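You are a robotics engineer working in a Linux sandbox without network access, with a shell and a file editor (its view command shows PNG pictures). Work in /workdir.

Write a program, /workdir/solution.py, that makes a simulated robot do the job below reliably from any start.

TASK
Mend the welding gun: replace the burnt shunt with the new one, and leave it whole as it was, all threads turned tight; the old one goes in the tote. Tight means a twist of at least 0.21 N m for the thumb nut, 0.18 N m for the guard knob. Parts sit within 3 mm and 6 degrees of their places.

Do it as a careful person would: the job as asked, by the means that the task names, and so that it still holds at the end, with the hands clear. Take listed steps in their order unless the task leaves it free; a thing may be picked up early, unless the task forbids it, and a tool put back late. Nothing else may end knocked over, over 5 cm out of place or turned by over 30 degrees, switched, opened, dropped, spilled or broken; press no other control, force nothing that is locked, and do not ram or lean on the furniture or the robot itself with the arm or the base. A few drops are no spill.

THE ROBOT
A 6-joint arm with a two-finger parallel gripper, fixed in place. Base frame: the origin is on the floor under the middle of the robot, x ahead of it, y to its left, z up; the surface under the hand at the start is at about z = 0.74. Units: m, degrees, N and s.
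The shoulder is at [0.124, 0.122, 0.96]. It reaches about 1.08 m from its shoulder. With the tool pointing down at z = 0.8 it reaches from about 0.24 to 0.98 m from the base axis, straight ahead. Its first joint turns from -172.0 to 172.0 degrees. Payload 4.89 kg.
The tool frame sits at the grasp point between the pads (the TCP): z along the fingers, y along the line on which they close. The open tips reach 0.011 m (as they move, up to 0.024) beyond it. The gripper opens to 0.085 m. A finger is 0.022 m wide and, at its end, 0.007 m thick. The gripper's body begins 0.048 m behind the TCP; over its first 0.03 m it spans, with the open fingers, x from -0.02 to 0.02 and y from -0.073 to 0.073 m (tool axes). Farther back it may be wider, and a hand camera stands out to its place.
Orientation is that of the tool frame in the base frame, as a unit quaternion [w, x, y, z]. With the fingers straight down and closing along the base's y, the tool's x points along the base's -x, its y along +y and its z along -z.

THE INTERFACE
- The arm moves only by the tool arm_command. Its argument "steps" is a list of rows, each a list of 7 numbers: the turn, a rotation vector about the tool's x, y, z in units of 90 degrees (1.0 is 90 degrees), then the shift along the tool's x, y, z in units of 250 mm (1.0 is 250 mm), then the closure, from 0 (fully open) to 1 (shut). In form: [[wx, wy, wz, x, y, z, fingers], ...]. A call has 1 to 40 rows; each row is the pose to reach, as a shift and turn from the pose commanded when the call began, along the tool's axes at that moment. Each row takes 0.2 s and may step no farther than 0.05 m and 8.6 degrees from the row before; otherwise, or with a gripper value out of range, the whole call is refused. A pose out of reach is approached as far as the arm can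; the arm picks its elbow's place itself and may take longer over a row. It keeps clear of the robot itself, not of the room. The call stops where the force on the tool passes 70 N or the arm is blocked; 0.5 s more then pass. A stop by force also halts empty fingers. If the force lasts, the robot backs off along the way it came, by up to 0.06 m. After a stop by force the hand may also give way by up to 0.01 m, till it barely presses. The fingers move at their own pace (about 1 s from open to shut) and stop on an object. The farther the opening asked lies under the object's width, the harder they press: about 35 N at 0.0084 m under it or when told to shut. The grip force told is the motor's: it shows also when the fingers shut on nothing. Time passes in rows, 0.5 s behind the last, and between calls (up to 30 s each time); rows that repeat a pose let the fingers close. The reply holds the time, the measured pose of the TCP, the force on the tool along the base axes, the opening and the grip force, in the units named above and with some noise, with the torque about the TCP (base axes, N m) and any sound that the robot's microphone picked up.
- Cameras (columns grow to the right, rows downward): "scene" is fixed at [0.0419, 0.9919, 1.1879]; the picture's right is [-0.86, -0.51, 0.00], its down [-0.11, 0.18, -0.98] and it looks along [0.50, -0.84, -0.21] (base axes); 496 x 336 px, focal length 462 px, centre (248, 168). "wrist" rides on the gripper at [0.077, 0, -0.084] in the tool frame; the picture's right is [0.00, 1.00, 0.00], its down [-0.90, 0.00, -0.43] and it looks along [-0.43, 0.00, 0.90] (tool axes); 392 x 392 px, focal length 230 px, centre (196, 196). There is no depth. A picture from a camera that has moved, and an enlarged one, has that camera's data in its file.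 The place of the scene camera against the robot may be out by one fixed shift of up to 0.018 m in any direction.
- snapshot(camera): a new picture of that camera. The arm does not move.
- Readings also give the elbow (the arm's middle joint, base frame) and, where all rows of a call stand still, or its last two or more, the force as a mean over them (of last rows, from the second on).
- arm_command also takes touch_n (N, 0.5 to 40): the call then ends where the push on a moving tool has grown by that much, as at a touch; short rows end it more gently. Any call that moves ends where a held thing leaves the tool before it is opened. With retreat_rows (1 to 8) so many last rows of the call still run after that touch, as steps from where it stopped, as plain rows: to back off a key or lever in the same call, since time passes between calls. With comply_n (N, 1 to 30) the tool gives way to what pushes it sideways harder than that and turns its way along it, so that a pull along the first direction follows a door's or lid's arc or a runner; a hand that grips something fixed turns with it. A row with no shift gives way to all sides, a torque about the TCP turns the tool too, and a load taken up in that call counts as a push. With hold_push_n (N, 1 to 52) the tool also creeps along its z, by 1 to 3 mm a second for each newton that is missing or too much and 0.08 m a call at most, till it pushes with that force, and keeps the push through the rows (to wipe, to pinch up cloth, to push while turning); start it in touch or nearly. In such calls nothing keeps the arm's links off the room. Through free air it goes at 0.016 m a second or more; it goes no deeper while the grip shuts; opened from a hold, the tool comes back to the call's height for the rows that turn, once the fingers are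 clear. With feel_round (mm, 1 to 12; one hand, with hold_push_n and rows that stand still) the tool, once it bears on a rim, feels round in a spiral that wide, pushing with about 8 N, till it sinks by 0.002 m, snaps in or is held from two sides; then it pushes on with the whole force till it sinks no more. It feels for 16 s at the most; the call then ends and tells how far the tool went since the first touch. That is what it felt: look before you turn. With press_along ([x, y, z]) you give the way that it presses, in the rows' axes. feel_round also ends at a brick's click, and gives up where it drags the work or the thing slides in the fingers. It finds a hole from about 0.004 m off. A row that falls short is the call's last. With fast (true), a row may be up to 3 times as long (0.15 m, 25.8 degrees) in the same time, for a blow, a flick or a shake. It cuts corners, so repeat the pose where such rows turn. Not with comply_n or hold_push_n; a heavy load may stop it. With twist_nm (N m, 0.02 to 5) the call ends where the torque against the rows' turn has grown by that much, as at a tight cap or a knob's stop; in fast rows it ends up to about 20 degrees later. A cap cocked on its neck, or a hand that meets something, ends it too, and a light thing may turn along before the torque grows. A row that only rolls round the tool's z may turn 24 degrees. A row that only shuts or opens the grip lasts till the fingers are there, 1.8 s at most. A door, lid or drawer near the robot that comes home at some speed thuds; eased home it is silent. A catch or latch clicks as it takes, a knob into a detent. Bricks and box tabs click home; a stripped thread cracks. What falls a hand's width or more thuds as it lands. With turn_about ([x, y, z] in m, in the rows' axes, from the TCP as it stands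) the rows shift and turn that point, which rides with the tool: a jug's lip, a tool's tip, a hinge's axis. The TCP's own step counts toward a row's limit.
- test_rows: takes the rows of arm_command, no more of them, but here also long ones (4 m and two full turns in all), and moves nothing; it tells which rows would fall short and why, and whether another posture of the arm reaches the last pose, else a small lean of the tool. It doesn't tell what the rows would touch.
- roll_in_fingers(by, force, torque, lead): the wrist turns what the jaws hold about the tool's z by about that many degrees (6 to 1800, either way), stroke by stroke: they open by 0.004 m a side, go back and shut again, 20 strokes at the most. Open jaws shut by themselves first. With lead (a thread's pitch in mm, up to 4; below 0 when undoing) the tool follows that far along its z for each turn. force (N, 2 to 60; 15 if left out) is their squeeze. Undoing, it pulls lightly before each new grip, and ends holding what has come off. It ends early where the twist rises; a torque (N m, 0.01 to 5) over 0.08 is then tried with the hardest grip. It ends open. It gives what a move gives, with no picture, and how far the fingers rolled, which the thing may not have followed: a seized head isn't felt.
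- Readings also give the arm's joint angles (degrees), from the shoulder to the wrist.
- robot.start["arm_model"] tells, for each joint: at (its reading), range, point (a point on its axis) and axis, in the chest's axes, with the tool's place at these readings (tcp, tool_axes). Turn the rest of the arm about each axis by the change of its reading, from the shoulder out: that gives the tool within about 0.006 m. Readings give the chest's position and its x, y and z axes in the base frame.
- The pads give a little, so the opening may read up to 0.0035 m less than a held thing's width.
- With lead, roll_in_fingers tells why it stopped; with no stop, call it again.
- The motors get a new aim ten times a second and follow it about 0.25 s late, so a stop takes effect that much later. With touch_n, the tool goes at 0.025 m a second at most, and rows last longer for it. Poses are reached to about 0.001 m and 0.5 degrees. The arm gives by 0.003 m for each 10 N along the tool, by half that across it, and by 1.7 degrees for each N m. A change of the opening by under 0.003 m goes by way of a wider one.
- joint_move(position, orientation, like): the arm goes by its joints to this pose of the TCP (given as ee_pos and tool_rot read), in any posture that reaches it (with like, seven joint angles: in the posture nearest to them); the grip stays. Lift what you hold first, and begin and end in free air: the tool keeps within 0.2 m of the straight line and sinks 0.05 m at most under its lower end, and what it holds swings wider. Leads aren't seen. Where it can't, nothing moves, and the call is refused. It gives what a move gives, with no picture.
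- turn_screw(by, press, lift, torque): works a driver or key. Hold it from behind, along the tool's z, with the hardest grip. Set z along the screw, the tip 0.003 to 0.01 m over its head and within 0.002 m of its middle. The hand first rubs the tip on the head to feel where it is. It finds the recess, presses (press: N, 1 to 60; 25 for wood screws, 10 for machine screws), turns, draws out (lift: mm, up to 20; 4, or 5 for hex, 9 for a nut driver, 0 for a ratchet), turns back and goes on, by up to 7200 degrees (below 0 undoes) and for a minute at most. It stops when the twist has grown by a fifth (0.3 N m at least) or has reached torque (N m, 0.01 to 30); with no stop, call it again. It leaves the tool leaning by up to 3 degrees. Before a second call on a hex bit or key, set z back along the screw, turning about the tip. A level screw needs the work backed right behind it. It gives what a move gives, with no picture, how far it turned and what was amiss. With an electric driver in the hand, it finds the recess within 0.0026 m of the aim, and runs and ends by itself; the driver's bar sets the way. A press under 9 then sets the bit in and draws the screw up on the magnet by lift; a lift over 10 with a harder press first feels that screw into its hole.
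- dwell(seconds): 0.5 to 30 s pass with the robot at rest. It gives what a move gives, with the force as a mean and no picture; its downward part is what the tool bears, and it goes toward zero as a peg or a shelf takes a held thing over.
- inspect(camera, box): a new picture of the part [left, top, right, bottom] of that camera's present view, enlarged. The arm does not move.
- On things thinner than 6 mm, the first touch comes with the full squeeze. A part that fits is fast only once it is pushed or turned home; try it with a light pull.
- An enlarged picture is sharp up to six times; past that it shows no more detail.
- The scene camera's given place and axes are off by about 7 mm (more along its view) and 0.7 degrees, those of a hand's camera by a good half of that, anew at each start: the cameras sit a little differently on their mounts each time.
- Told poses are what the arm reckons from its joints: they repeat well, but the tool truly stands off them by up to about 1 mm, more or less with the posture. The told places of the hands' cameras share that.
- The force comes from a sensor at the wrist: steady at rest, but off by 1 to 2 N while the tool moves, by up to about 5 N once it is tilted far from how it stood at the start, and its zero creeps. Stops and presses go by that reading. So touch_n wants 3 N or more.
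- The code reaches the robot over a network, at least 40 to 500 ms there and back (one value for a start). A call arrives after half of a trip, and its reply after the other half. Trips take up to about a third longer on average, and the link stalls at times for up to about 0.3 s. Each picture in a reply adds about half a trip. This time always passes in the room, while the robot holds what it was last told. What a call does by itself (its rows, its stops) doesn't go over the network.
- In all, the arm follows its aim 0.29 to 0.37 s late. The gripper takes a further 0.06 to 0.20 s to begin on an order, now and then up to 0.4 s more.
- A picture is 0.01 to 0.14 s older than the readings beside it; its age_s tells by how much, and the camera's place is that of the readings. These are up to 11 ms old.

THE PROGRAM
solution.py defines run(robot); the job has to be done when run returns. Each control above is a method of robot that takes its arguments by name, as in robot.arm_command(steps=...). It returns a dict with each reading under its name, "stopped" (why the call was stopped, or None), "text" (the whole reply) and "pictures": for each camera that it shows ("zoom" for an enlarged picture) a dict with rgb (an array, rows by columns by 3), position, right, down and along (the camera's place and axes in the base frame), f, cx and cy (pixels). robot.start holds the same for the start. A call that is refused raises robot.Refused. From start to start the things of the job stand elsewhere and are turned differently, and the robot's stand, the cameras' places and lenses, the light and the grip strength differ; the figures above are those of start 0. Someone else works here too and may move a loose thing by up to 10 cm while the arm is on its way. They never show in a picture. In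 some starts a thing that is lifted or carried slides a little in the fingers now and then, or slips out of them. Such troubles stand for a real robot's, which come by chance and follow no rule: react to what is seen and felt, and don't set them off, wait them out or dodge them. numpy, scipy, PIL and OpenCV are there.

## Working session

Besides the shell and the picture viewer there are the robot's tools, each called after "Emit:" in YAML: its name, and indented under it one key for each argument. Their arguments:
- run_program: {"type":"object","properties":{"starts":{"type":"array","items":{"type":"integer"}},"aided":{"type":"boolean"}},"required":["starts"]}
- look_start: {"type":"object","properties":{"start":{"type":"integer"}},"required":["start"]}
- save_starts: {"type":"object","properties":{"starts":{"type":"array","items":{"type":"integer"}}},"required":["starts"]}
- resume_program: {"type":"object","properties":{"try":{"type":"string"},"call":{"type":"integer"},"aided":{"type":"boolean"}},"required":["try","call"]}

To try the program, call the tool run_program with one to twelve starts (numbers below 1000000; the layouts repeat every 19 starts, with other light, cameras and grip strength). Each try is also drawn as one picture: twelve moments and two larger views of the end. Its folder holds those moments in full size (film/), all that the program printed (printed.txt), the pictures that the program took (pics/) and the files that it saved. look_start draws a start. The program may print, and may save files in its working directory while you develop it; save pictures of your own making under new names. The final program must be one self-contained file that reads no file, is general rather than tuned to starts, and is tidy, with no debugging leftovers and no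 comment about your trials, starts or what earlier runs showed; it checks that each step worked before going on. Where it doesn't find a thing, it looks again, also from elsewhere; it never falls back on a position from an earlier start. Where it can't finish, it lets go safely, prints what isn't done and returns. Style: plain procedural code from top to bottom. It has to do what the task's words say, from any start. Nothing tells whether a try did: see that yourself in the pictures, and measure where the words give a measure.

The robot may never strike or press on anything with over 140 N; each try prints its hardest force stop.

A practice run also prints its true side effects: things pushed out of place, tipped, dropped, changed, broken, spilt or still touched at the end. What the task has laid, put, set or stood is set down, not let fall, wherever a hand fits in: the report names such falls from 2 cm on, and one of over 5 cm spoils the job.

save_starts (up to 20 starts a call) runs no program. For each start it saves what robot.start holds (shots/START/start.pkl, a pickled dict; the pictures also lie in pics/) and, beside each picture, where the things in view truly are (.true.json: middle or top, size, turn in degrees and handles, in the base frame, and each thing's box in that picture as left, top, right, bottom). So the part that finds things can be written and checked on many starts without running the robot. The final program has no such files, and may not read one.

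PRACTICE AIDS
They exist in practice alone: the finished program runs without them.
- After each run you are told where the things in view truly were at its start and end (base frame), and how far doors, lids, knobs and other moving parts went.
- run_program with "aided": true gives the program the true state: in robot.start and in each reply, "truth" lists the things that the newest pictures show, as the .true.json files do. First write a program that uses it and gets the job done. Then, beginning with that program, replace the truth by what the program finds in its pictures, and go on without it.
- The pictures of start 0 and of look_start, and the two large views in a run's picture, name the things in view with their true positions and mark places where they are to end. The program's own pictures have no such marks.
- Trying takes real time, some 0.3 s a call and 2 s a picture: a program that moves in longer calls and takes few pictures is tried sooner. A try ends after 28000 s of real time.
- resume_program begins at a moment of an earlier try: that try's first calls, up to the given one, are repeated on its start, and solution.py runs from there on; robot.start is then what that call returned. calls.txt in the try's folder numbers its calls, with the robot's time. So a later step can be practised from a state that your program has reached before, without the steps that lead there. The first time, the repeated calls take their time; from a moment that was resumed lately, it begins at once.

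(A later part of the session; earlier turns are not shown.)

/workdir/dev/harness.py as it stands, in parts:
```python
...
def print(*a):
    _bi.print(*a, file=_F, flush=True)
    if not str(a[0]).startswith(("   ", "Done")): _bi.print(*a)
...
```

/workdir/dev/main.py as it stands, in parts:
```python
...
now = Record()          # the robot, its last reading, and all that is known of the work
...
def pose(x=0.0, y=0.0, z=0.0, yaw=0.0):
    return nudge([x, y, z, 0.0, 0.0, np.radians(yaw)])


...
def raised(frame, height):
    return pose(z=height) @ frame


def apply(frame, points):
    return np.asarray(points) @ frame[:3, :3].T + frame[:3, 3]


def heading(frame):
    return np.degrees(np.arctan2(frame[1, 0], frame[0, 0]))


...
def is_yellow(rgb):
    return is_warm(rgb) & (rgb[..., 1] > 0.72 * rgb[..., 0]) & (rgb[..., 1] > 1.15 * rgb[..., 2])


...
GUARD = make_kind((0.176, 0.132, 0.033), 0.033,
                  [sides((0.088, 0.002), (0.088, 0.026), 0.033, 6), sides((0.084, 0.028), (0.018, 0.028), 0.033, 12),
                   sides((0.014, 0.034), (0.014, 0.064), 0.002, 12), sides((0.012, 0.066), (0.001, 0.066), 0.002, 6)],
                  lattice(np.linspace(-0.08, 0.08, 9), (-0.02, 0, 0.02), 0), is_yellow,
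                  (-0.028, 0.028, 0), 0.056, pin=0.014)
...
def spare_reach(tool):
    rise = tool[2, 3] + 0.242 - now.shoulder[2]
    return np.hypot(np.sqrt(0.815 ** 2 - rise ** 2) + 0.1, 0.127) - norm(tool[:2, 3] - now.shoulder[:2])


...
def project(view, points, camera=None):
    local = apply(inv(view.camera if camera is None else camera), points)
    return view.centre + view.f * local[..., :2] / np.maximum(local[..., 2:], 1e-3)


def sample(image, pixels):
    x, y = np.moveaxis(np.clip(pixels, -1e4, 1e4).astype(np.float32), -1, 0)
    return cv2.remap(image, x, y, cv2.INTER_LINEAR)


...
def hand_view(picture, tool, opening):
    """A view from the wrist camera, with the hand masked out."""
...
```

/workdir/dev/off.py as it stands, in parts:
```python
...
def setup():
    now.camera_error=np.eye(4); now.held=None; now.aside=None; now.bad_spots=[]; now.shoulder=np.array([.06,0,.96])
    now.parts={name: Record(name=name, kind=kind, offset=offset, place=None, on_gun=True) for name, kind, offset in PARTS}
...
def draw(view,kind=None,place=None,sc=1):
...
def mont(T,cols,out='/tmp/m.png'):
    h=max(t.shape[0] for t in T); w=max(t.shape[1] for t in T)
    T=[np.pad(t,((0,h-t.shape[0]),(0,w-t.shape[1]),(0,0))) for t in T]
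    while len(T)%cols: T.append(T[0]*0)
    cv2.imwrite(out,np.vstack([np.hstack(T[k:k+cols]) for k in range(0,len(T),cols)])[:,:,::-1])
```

View /tmp/m.png

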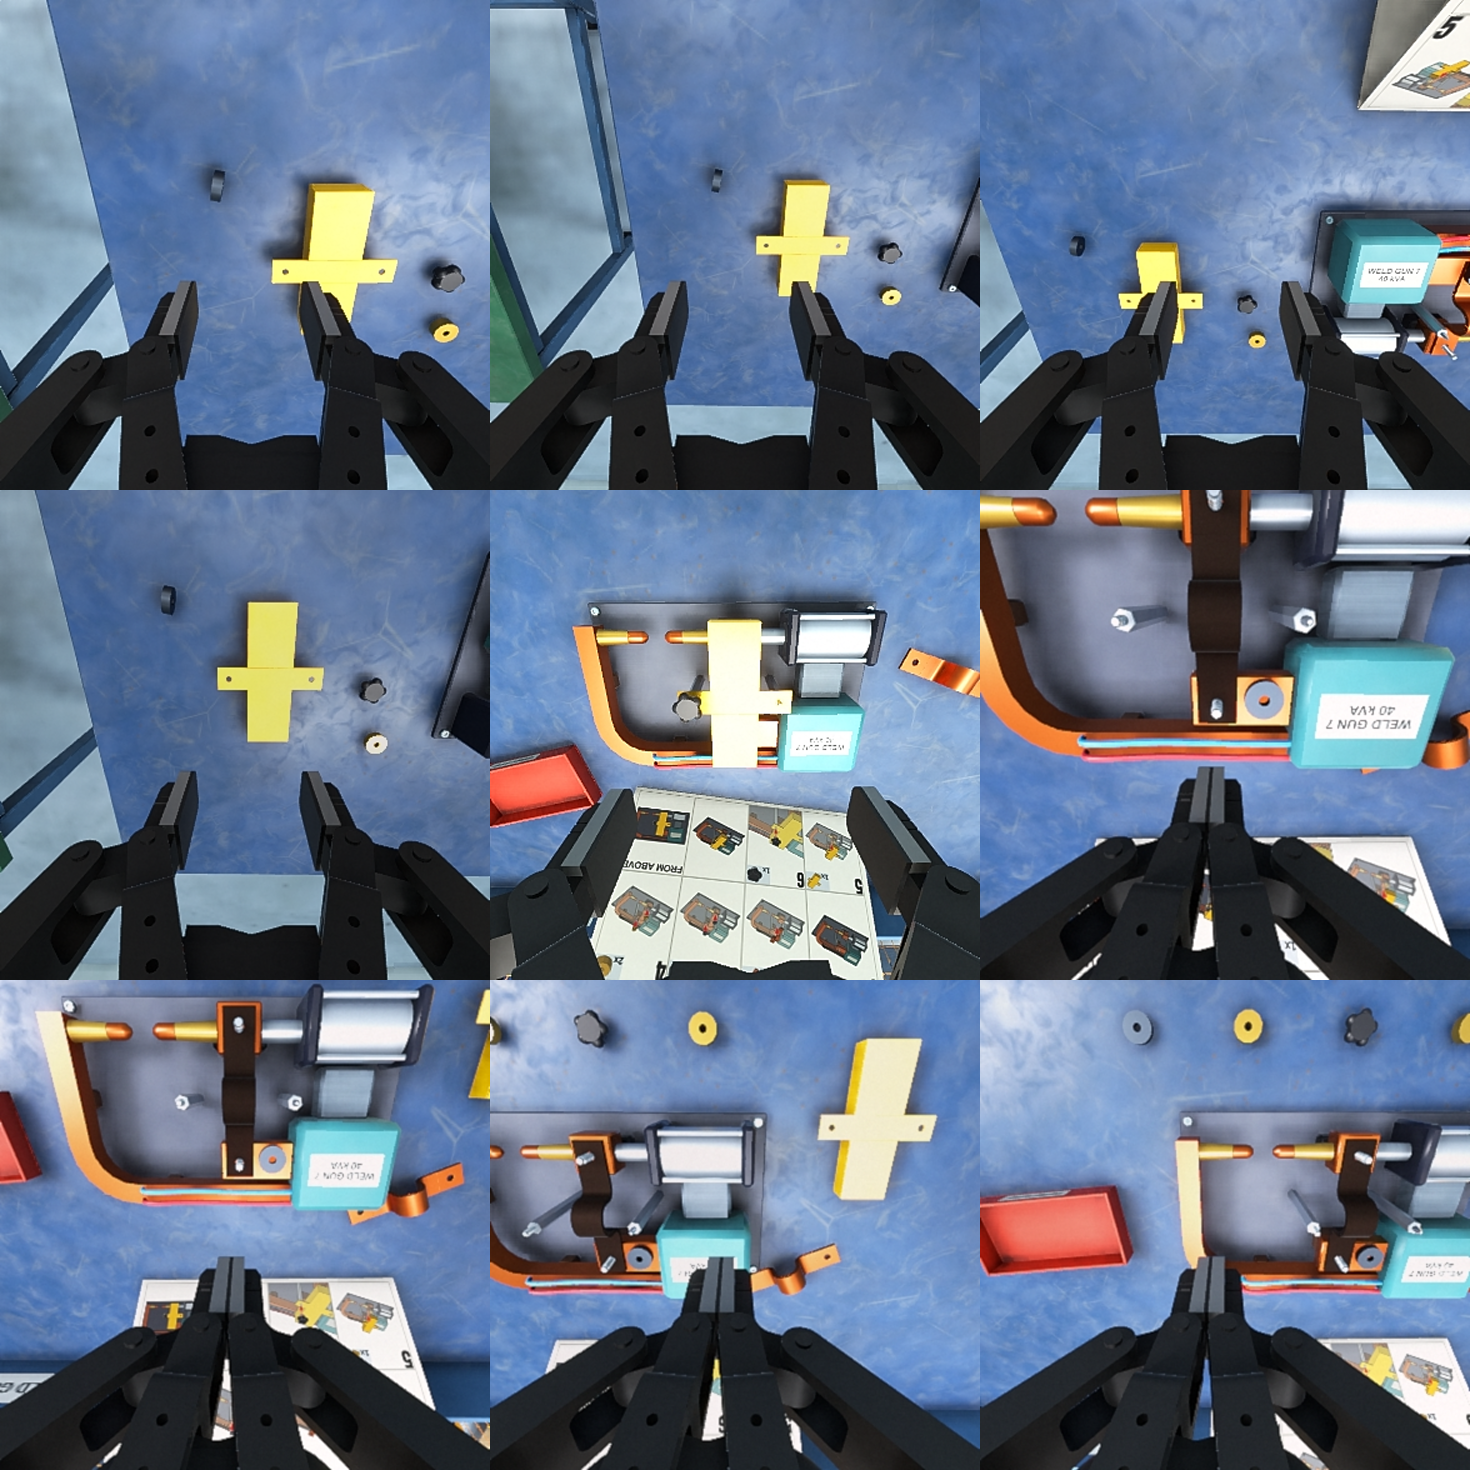

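```bash
cd /workdir/dev; python - <<'E'
from off import *
import json
setup()
for run in sorted(glob.glob('/workdir/runs/029*'))+sorted(glob.glob('/workdir/runs/016*')):
    L=pickle.load(open(run+'/log.pkl','rb'))
    for i in ([0,2] if run.endswith('7') else [0]):
        e=L[i]; v=hand_view(e['pic'],e['tool'],e['opening']); p=e['fits'][0][1]
        pts=np.column_stack([GUARD.face,np.full(len(GUARD.face),GUARD.top)])
        c=sample(v.image,project(v,apply(p,pts))[None])[0]
        print(run[-12:],i,np.median(c,0),is_yellow(c).mean())
E
python - <<'E'
import sys; sys.path.insert(0,'/workdir/dev')
from off import *
import json
setup()
for s in range(19):
    st=pickle.load(open(f'/workdir/shots/{s}/start.pkl','rb'))
    now.shoulder=np.add(st["chest position"], st["arm_model"]["point"][0])
    T={}
    for c in ('scene','wrist'):
        j=json.load(open(f'/workdir/shots/{s}/pics/000_{c}.true.json'))
        for t in (j if isinstance(j,list) else j['things']): T[t['name']]=t
    g=T.get('shunt guard')
    if g is None: print(s,'none'); continue
    gun=pose(*g['centre'][:2],0.74,g['yaw']+90)
    print(s,np.round(gun[:2,3],2),round(heading(gun)),[round(spare_reach(raised(gun@pose(u,v),0.075)),3) for u,v in((-0.065,0),(-0.15,0),(-0.15,0.1),(-0.15,-0.1),(-0.18,0))], np.round(apply(gun,(-0.17,0,0))[:2],2), {k[:4]:np.round(apply(inv(gun),t.get('centre',t.get('top')))[:2],2).tolist() for k,t in T.items() if k in('new shunt','tote','leaflet')})
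E
```

```text
/029_start15 0 [254.90625 255.      112.46875] 1.0
/029_start18 0 [246.09375 240.1914  134.9082 ] 1.0
s/029_start4 0 [254.66699 254.3125  170.0625 ] 1.0
s/029_start7 0 [254.96875 254.94922 238.     ] 0.1111111111111111
s/029_start7 2 [253.      254.25    222.98047] 0.2962962962962963
s/016_start0 0 [244.91406 238.83496 151.01953] 1.0
0 [0.61 0.  ] 0 [np.float64(0.433), np.float64(0.518), np.float64(0.506), np.float64(0.506), np.float64(0.548)] [0.44 0.  ] {'new ': [0.13, 0.24], 'tote': [0.06, -0.4]}
1 [0.43 0.5 ] 45 [np.float64(0.358), np.float64(0.442), np.float64(0.413), np.float64(0.451), np.float64(0.471)] [0.31 0.38] {'new ': [-0.06, 0.32], 'tote': [0.06, -0.38]}
2 [0.47 0.47] 45 [np.float64(0.363), np.float64(0.448), np.float64(0.429), np.float64(0.446), np.float64(0.478)] [0.35 0.35] {'new ': [0.04, 0.32], 'tote': [0.09, -0.41]}
3 [ 0.66 -0.15] 0 [np.float64(0.363), np.float64(0.444), np.float64(0.465), np.float64(0.403), np.float64(0.472)] [ 0.49 -0.15] {'new ': [0.02, 0.26], 'tote': [0.13, -0.32]}
4 [0.61 0.1 ] 0 [np.float64(0.423), np.float64(0.506), np.float64(0.471), np.float64(0.518), np.float64(0.535)] [0.44 0.1 ] {'new ': [-0.09, 0.22], 'tote': [0.07, -0.38]}
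5 [0.36 0.57] 45 [np.float64(0.333), np.float64(0.412), np.float64(0.366), np.float64(0.441), np.float64(0.44)] [0.24 0.45] {'new ': [-0.17, 0.1], 'tote': [0.11, -0.33]}
6 [ 0.61 -0.05] 0 [np.float64(0.43), np.float64(0.515), np.float64(0.515), np.float64(0.491), np.float64(0.545)] [ 0.44 -0.05] {'new ': [0.04, 0.23], 'tote': [0.2, -0.24]}
7 [0.54 0.54] 45 [np.float64(0.264), np.float64(0.349), np.float64(0.333), np.float64(0.348), np.float64(0.379)] [0.42 0.42] {'new ': [-0.0, 0.33]}
8 [0.4  0.54] 45 [np.float64(0.348), np.float64(0.43), np.float64(0.392), np.float64(0.449), np.float64(0.458)] [0.28 0.42] {'new ': [0.13, 0.25], 'tote': [0.14, -0.4]}
9 [0.5 0.5] 45 [np.float64(0.314), np.float64(0.399), np.float64(0.381), np.float64(0.397), np.float64(0.429)] [0.38 0.38] {'new ': [0.16, 0.29], 'tote': [0.1, -0.34]}
10 [ 0.5 -0.5] -45 [np.float64(0.314), np.float64(0.399), np.float64(0.397), np.float64(0.381), np.float64(0.429)] [ 0.38 -0.38] {'new ': [-0.0, 0.31], 'tote': [0.1, -0.39]}
11 [0.4  0.61] 45 [np.float64(0.286), np.float64(0.366), np.float64(0.324), np.float64(0.392), np.float64(0.394)] [0.28 0.49] {'new ': [-0.2, 0.23], 'tote': [0.12, -0.33]}
12 [0.47 0.54] 45 [np.float64(0.309), np.float64(0.393), np.float64(0.366), np.float64(0.401), np.float64(0.422)] [0.35 0.42] {'new ': [0.08, 0.26], 'tote': [0.08, -0.32]}
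13 [0.54 0.47] 45 [np.float64(0.315), np.float64(0.4), np.float64(0.392), np.float64(0.389), np.float64(0.43)] [0.42 0.35] {'new ': [-0.13, 0.28], 'tote': [0.05, -0.39]}
14 [0.47 0.54] 45 [np.float64(0.308), np.float64(0.392), np.float64(0.366), np.float64(0.4), np.float64(0.422)] [0.35 0.42] {'new ': [-0.03, 0.3], 'tote': [0.08, -0.37]}
15 [0.56 0.56] -135 [np.float64(0.104), np.float64(0.019), np.float64(0.018), np.float64(0.009), np.float64(-0.011)] [0.68 0.68] {'new ': [0.16, 0.21], 'tote': [0.05, -0.32], 'leaf': [0.36, -0.05]}
16 [0.57 0.5 ] 45 [np.float64(0.265), np.float64(0.35), np.float64(0.343), np.float64(0.34), np.float64(0.38)] [0.45 0.38] {'new ': [-0.16, 0.2], 'tote': [0.05, -0.36]}
17 [ 0.61 -0.05] 0 [np.float64(0.431), np.float64(0.515), np.float64(0.515), np.float64(0.491), np.float64(0.545)] [ 0.44 -0.05] {'new ': [-0.19, 0.31], 'tote': [0.18, -0.32]}
18 [0.76 0.05] 0 [np.float64(0.281), np.float64(0.366), np.float64(0.348), np.float64(0.366), np.float64(0.396)] [0.59 0.05] {'new ': [-0.07, 0.37], 'tote': [0.19, -0.24]}
```

```bash
cd /workdir/dev; python - <<'E'
from off import *
setup()
L=pickle.load(open('/workdir/runs/020_start0/log.pkl','rb'))
gun=pose(0.6104, 0.0006, 0.7401, -0.04)
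T=[]
for i,z in ((1,0.07),(2,0.07),(3,0.07),(4,0.07)):
    e=L[i]; now.camera_error=e['error']; v=hand_view(e['pic'],e['tool'],e['opening'])
    us=np.arange(0.15,-0.15,-0.0006); vs=np.arange(0.22,-0.22,-0.0006)
    G=np.stack(np.meshgrid(us,vs,indexing='ij'),-1); G=np.dstack([G,np.full(G.shape[:2],z)])
    im=sample(v.image,project(v,apply(gun,G))).astype('u1').copy()
    for u in np.arange(-0.1,0.101,0.05):
        y=int((0.15-u)/0.0006); cv2.line(im,(0,y),(800,y),(0,255,0),1); cv2.putText(im,f'{u:.2f}',(0,y),0,.4,(255,255,0))
    for w in np.arange(-0.2,0.201,0.05):
        x=int((0.22-w)/0.0006); cv2.line(im,(x,0),(x,800),(0,255,0),1); cv2.putText(im,f'{w:.2f}',(x,12),0,.4,(255,255,0))
    print(apply(inv(gun),v.camera[:3,3]).round(3))
    T.append(im)
mont(T,2)
E
```

```text
[-0.01   0.007  0.295]
[-0.01   0.007  0.405]
[-0.13   0.157  0.385]
[-0.13  -0.143  0.385]
```

View /tmp/m.png

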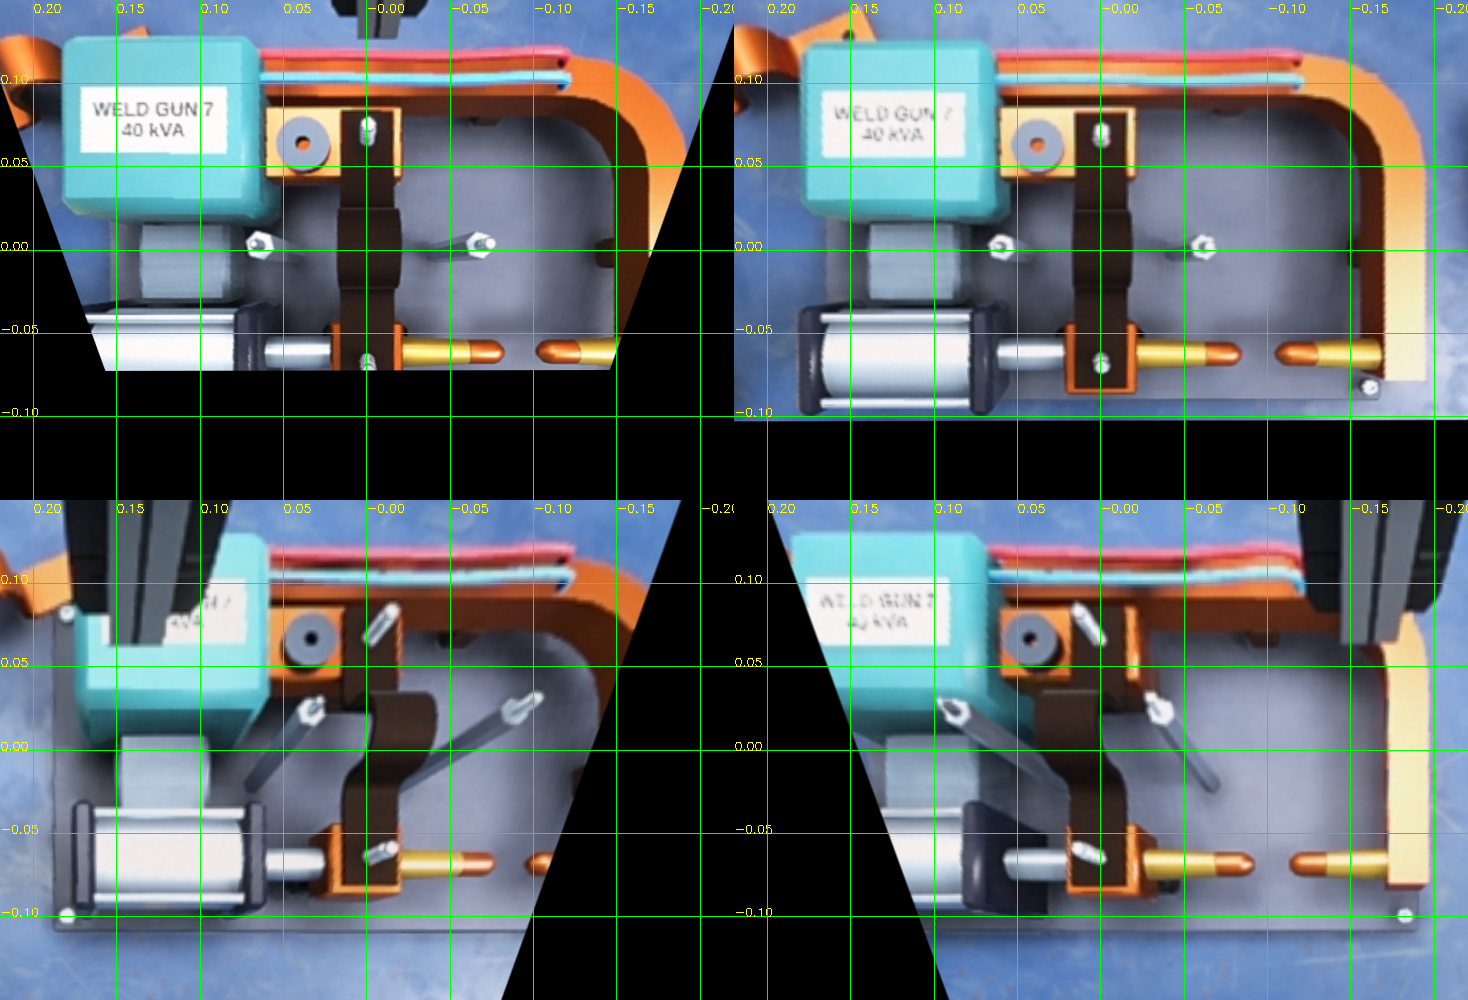

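```bash
cd /workdir; grep -h "nut OK.*free=True" runs/029*/log.txt | sed 's/score.*merit/merit/' | cut -c1-170 | head -12; grep -h "r0.[1-9]" runs/029*/log.txt runs/012*/printed.txt runs/02[78]*/printed.txt | grep -v "washer\|nut" | grep -o "@[0-9]* [a-z ]* \(OK\|NONE\) r[0-9.]* .*next[0-9.]*" | sed 's/free=False//; s/@[0-9]* //' | sort | awk '{print}' | cut -c1-110 | uniq | head -60
```

```text
   @28 rear nut OK r0.012 free=True merit1.96 next0.00 at[0.8227, 0.0506, 0.8528] h-179.9 tl2.2 err([-2.3, 0.6, 1.8], 18.1, 1)
   @29 rear nut OK r0.006 free=True merit1.91 next0.90 at[0.826, 0.0502, 0.824] h180.0 tl0.0 err([1.0, 0.2, -2.0], 55.0, 0)
   @31 front nut OK r0.012 free=True merit2.00 next0.00 at[0.6943, 0.05, 0.8521] h-179.9 tl1.5 err([-0.7, 0.0, 1.1], 18.1, 0)
   @32 front nut OK r0.006 free=True merit1.94 next0.00 at[0.696, 0.0502, 0.8241] h180.0 tl0.0 err([1.0, 0.2, -1.9], 58.0, 0)
   @26 rear nut OK r0.012 free=True merit2.00 next0.00 at[0.6744, 0.1001, 0.8519] h-179.8 tl1.7 err([-1.6, 0.1, 0.9], 17.2, 0)
   @27 rear nut OK r0.006 free=True merit1.92 next0.91 at[0.6755, 0.0996, 0.8243] h180.0 tl0.1 err([0.5, -0.4, -1.7], 55.0, 0)
   @29 front nut OK r0.012 free=True merit2.00 next0.00 at[0.5425, 0.0998, 0.8531] h-179.9 tl1.8 err([-1.5, -0.2, 1.1], 19.1, 0)
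   @30 front nut OK r0.006 free=True merit1.89 next1.19 at[0.5456, 0.0999, 0.8246] h180.0 tl0.1 err([0.6, -0.1, -1.4], 56.0, 0)
guard NONE r0.300  score0.53 sup0.84 vis0.90 merit1.44 next0.00
guard NONE r0.300  score0.54 sup0.77 vis1.00 merit1.31 next0.00
guard NONE r0.300  score0.55 sup0.76 vis1.00 merit1.30 next0.00
guard NONE r0.300  score0.55 sup0.77 vis1.00 merit1.32 next0.00
guard NONE r0.300  score0.55 sup0.78 vis1.00 merit1.33 next0.00
guard NONE r0.300  score0.56 sup0.72 vis1.00 merit1.27 next0.00
guard OK r0.100  score0.87 sup0.93 vis0.90 merit1.90 next1.02
guard OK r0.100  score0.88 sup0.85 vis0.90 merit1.82 next0.96
guard OK r0.100  score0.92 sup0.89 vis0.92 merit1.89 next1.11
guard OK r0.300  score0.82 sup0.74 vis1.00 merit1.56 next1.01
guard OK r0.300  score0.84 sup0.74 vis1.00 merit1.58 next1.09
guard OK r0.300  score0.86 sup0.89 vis1.00 merit1.75 next1.11
new shunt NONE r0.550  score0.58 sup0.39 vis1.00 merit0.97 next1.09
new shunt NONE r0.550  score0.59 sup0.42 vis1.00 merit1.01 next1.09
new shunt NONE r0.550  score0.60 sup0.38 vis1.00 merit0.97 next1.06
new shunt OK r0.100  score0.67 sup0.80 vis0.91 merit1.54 next0.81
new shunt OK r0.100  score0.89 sup0.87 vis1.00 merit1.75 next0.00
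new shunt OK r0.100  score0.89 sup0.92 vis1.00 merit1.81 next0.75
new shunt OK r0.100  score0.91 sup0.91 vis1.00 merit1.82 next0.00
new shunt OK r0.550  score0.92 sup1.00 vis1.00 merit1.92 next1.21
new shunt OK r0.550  score0.93 sup1.00 vis1.00 merit1.93 next1.24
new shunt OK r0.550  score0.95 sup1.00 vis1.00 merit1.95 next1.20
tote NONE r0.120  score0.47 sup0.91 vis0.49 merit1.86 next0.00
tote NONE r0.120  score0.47 sup0.91 vis0.49 merit1.88 next0.00
tote NONE r0.120  score0.48 sup0.82 vis0.50 merit1.78 next0.00
tote NONE r0.120  score0.48 sup0.84 vis0.49 merit1.82 next0.00
tote NONE r0.120  score0.48 sup0.84 vis0.50 merit1.80 next0.00
tote NONE r0.120  score0.48 sup0.84 vis0.50 merit1.81 next0.00
tote NONE r0.120  score0.48 sup0.85 vis0.49 merit1.83 next0.00
tote NONE r0.120  score0.48 sup0.85 vis0.49 merit1.84 next0.00
tote NONE r0.120  score0.48 sup0.86 vis0.50 merit1.82 next0.00
tote NONE r0.120  score0.48 sup0.88 vis0.50 merit1.84 next0.00
tote NONE r0.120  score0.48 sup0.89 vis0.49 merit1.87 next0.00
tote NONE r0.120  score0.48 sup0.89 vis0.50 merit1.86 next0.00
tote NONE r0.120  score0.48 sup0.91 vis0.50 merit1.87 next0.00
tote NONE r0.120  score0.48 sup0.93 vis0.49 merit1.91 next0.00
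tote NONE r0.120  score0.48 sup0.95 vis0.49 merit1.93 next0.00
tote NONE r0.120  score0.48 sup0.96 vis0.50 merit1.92 next0.00
tote NONE r0.120  score0.48 sup1.00 vis0.49 merit1.98 next0.00
tote NONE r0.120  score0.49 sup0.84 vis0.51 merit1.80 next0.00
tote NONE r0.120  score0.50 sup0.84 vis0.52 merit1.80 next1.45
tote NONE r0.252  score0.76 sup0.40 vis1.00 merit1.16 next1.32
tote NONE r0.252  score0.76 sup0.41 vis1.00 merit1.17 next1.35
tote NONE r0.252  score0.76 sup0.51 vis1.00 merit1.27 next1.32
tote NONE r0.252  score0.77 sup0.40 vis1.00 merit1.18 next1.34
tote NONE r0.252  score0.77 sup0.41 vis1.00 merit1.19 next1.09
tote NONE r0.252  score0.77 sup0.46 vis1.00 merit1.23 next1.33
tote NONE r0.252  score0.78 sup0.42 vis1.00 merit1.20 next1.10
tote NONE r0.252  score0.78 sup0.43 vis1.00 merit1.21 next1.01
tote NONE r0.252  score0.79 sup0.41 vis1.00 merit1.20 next1.06
tote NONE r0.252  score0.79 sup0.42 vis1.00 merit1.21 next1.05
tote NONE r0.252  score0.79 sup0.43 vis1.00 merit1.22 next1.30
tote NONE r0.252  score0.79 sup0.49 vis1.00 merit1.28 next1.22
tote NONE r0.252  score0.79 sup0.49 vis1.00 merit1.29 next1.15
tote NONE r0.252  score0.79 sup0.51 vis1.00 merit1.30 next1.31
tote NONE r0.252  score0.79 sup0.51 vis1.00 merit1.30 next1.35
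tote NONE r0.252  score0.80 sup0.49 vis1.00 merit1.29 next1.06
tote NONE r0.252  score0.80 sup0.50 vis1.00 merit1.30 next1.06
tote NONE r0.252  score0.80 sup0.53 vis1.00 merit1.33 next1.06
tote NONE r0.252  score0.81 sup0.51 vis1.00 merit1.32 next1.03
```

```bash
cd /workdir; grep "new shunt OK r0.100" runs/029*/log.txt runs/028*/printed.txt | cut -c1-200; grep -c feel_round runs/029*/log.txt; grep -h "burnt shunt OK" runs/029*/log.txt | cut -c1-190; cd dev; python - <<'E'
from off import *
setup()
T=[]
for run in sorted(glob.glob('/workdir/runs/029_start[14]*')):
    L=pickle.load(open(run+'/log.pkl','rb'))
    for e in L:
        for a in e['asks']:
            if a[0] in('NEW_SHUNT','BURNT_SHUNT') and a[2] in (0.1,0.012) and len(a[4])==1 and a[5] is not None:
                now.camera_error=e['error']; v=hand_view(e['pic'],e['tool'],e['opening']); v.seen[:]=1
                k=getattr(M,a[0]); T.append(draw(v,k,a[5],1))
                pts=np.column_stack([k.face,np.full(len(k.face),k.top)])
                c=sample(v.image,project(v,apply(a[5],pts))[None])[0]; print(run[-7:],a[0],np.median(c,0),k.colour(c).mean())
mont(T,3)
E
```

```text
runs/029_start15/log.txt:   @16 new shunt OK r0.100 free=False score0.89 sup0.92 vis1.00 merit1.81 next0.75 at[0.5986, 0.2971, 0.7399] h-164.6 tl0.0 err([-0.4, 0.1, -0.1], 0.4, 0)
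runs/029_start18/log.txt:   @16 new shunt OK r0.100 free=False score0.89 sup0.87 vis1.00 merit1.75 next0.00 at[0.6933, 0.4185, 0.7399] h26.3 tl0.0 err([-0.7, 0.5, -0.1], 0.3, 0)
runs/029_start4/log.txt:   @16 new shunt OK r0.100 free=False score0.67 sup0.80 vis0.91 merit1.54 next0.81 at[0.5219, 0.3164, 0.7402] h-4.1 tl0.0 err([-0.1, -0.6, 0.2], -0.1, 0)
runs/028_start0/printed.txt:   @4 new shunt OK r0.100 free=False score0.91 sup0.91 vis1.00 merit1.82 next0.00 at[0.7388, 0.2393, 0.7401] h-66.0 tl0.0 err([0.8, 1.3, 0.1], -0.0, 0)
runs/029_start15/log.txt:0
runs/029_start18/log.txt:1
runs/029_start4/log.txt:2
runs/029_start7/log.txt:0
   @13 burnt shunt OK r0.012 free=False score0.68 sup0.82 vis1.00 merit1.50 next0.00 at[0.5587, 0.5581, 0.8099] h-135.1 tl0.0 err([-0.3, -0.9, -0.1], -0.1, 0)
   @15 burnt shunt OK r0.030 free=False score0.96 sup0.85 vis1.00 merit1.81 next0.92 at[0.2962, 0.7464, 0.7439] h137.0 tl0.0 err([0.2, -0.6, -0.1], 0.0, 0)
   @13 burnt shunt OK r0.012 free=False score0.67 sup0.73 vis1.00 merit1.40 next0.00 at[0.7605, 0.0499, 0.8099] h179.9 tl0.0 err([0.5, -0.1, -0.1], -0.1, 0)
   @15 burnt shunt OK r0.030 free=False score0.95 sup0.83 vis1.00 merit1.78 next0.95 at[0.9481, -0.1902, 0.7439] h74.7 tl0.0 err([0.1, 0.8, -0.1], -0.3, 0)
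   @13 burnt shunt OK r0.012 free=False score0.65 sup0.83 vis0.95 merit1.51 next0.00 at[0.6098, 0.0998, 0.8102] h179.9 tl0.0 err([-0.2, -0.2, 0.2], -0.1, 0)
   @15 burnt shunt OK r0.030 free=False score0.96 sup0.85 vis1.00 merit1.81 next0.96 at[0.6765, -0.2767, 0.7442] h82.1 tl0.0 err([-0.5, 0.3, 0.2], 0.1, 0)
start15 BURNT_SHUNT [30.260742 21.548828 17.28125 ] 0.8888888888888888
start15 NEW_SHUNT [238.48096 177.80615 112.03369] 1.0
start18 BURNT_SHUNT [37.63672  25.024414 20.75    ] 0.8888888888888888
start18 NEW_SHUNT [254.88086 180.89014  95.37451] 1.0
_start4 BURNT_SHUNT [42.53125  30.458008 25.350586] 0.8888888888888888
_start4 NEW_SHUNT [160.79785   85.81494   57.669434] 0.8333333333333334
```

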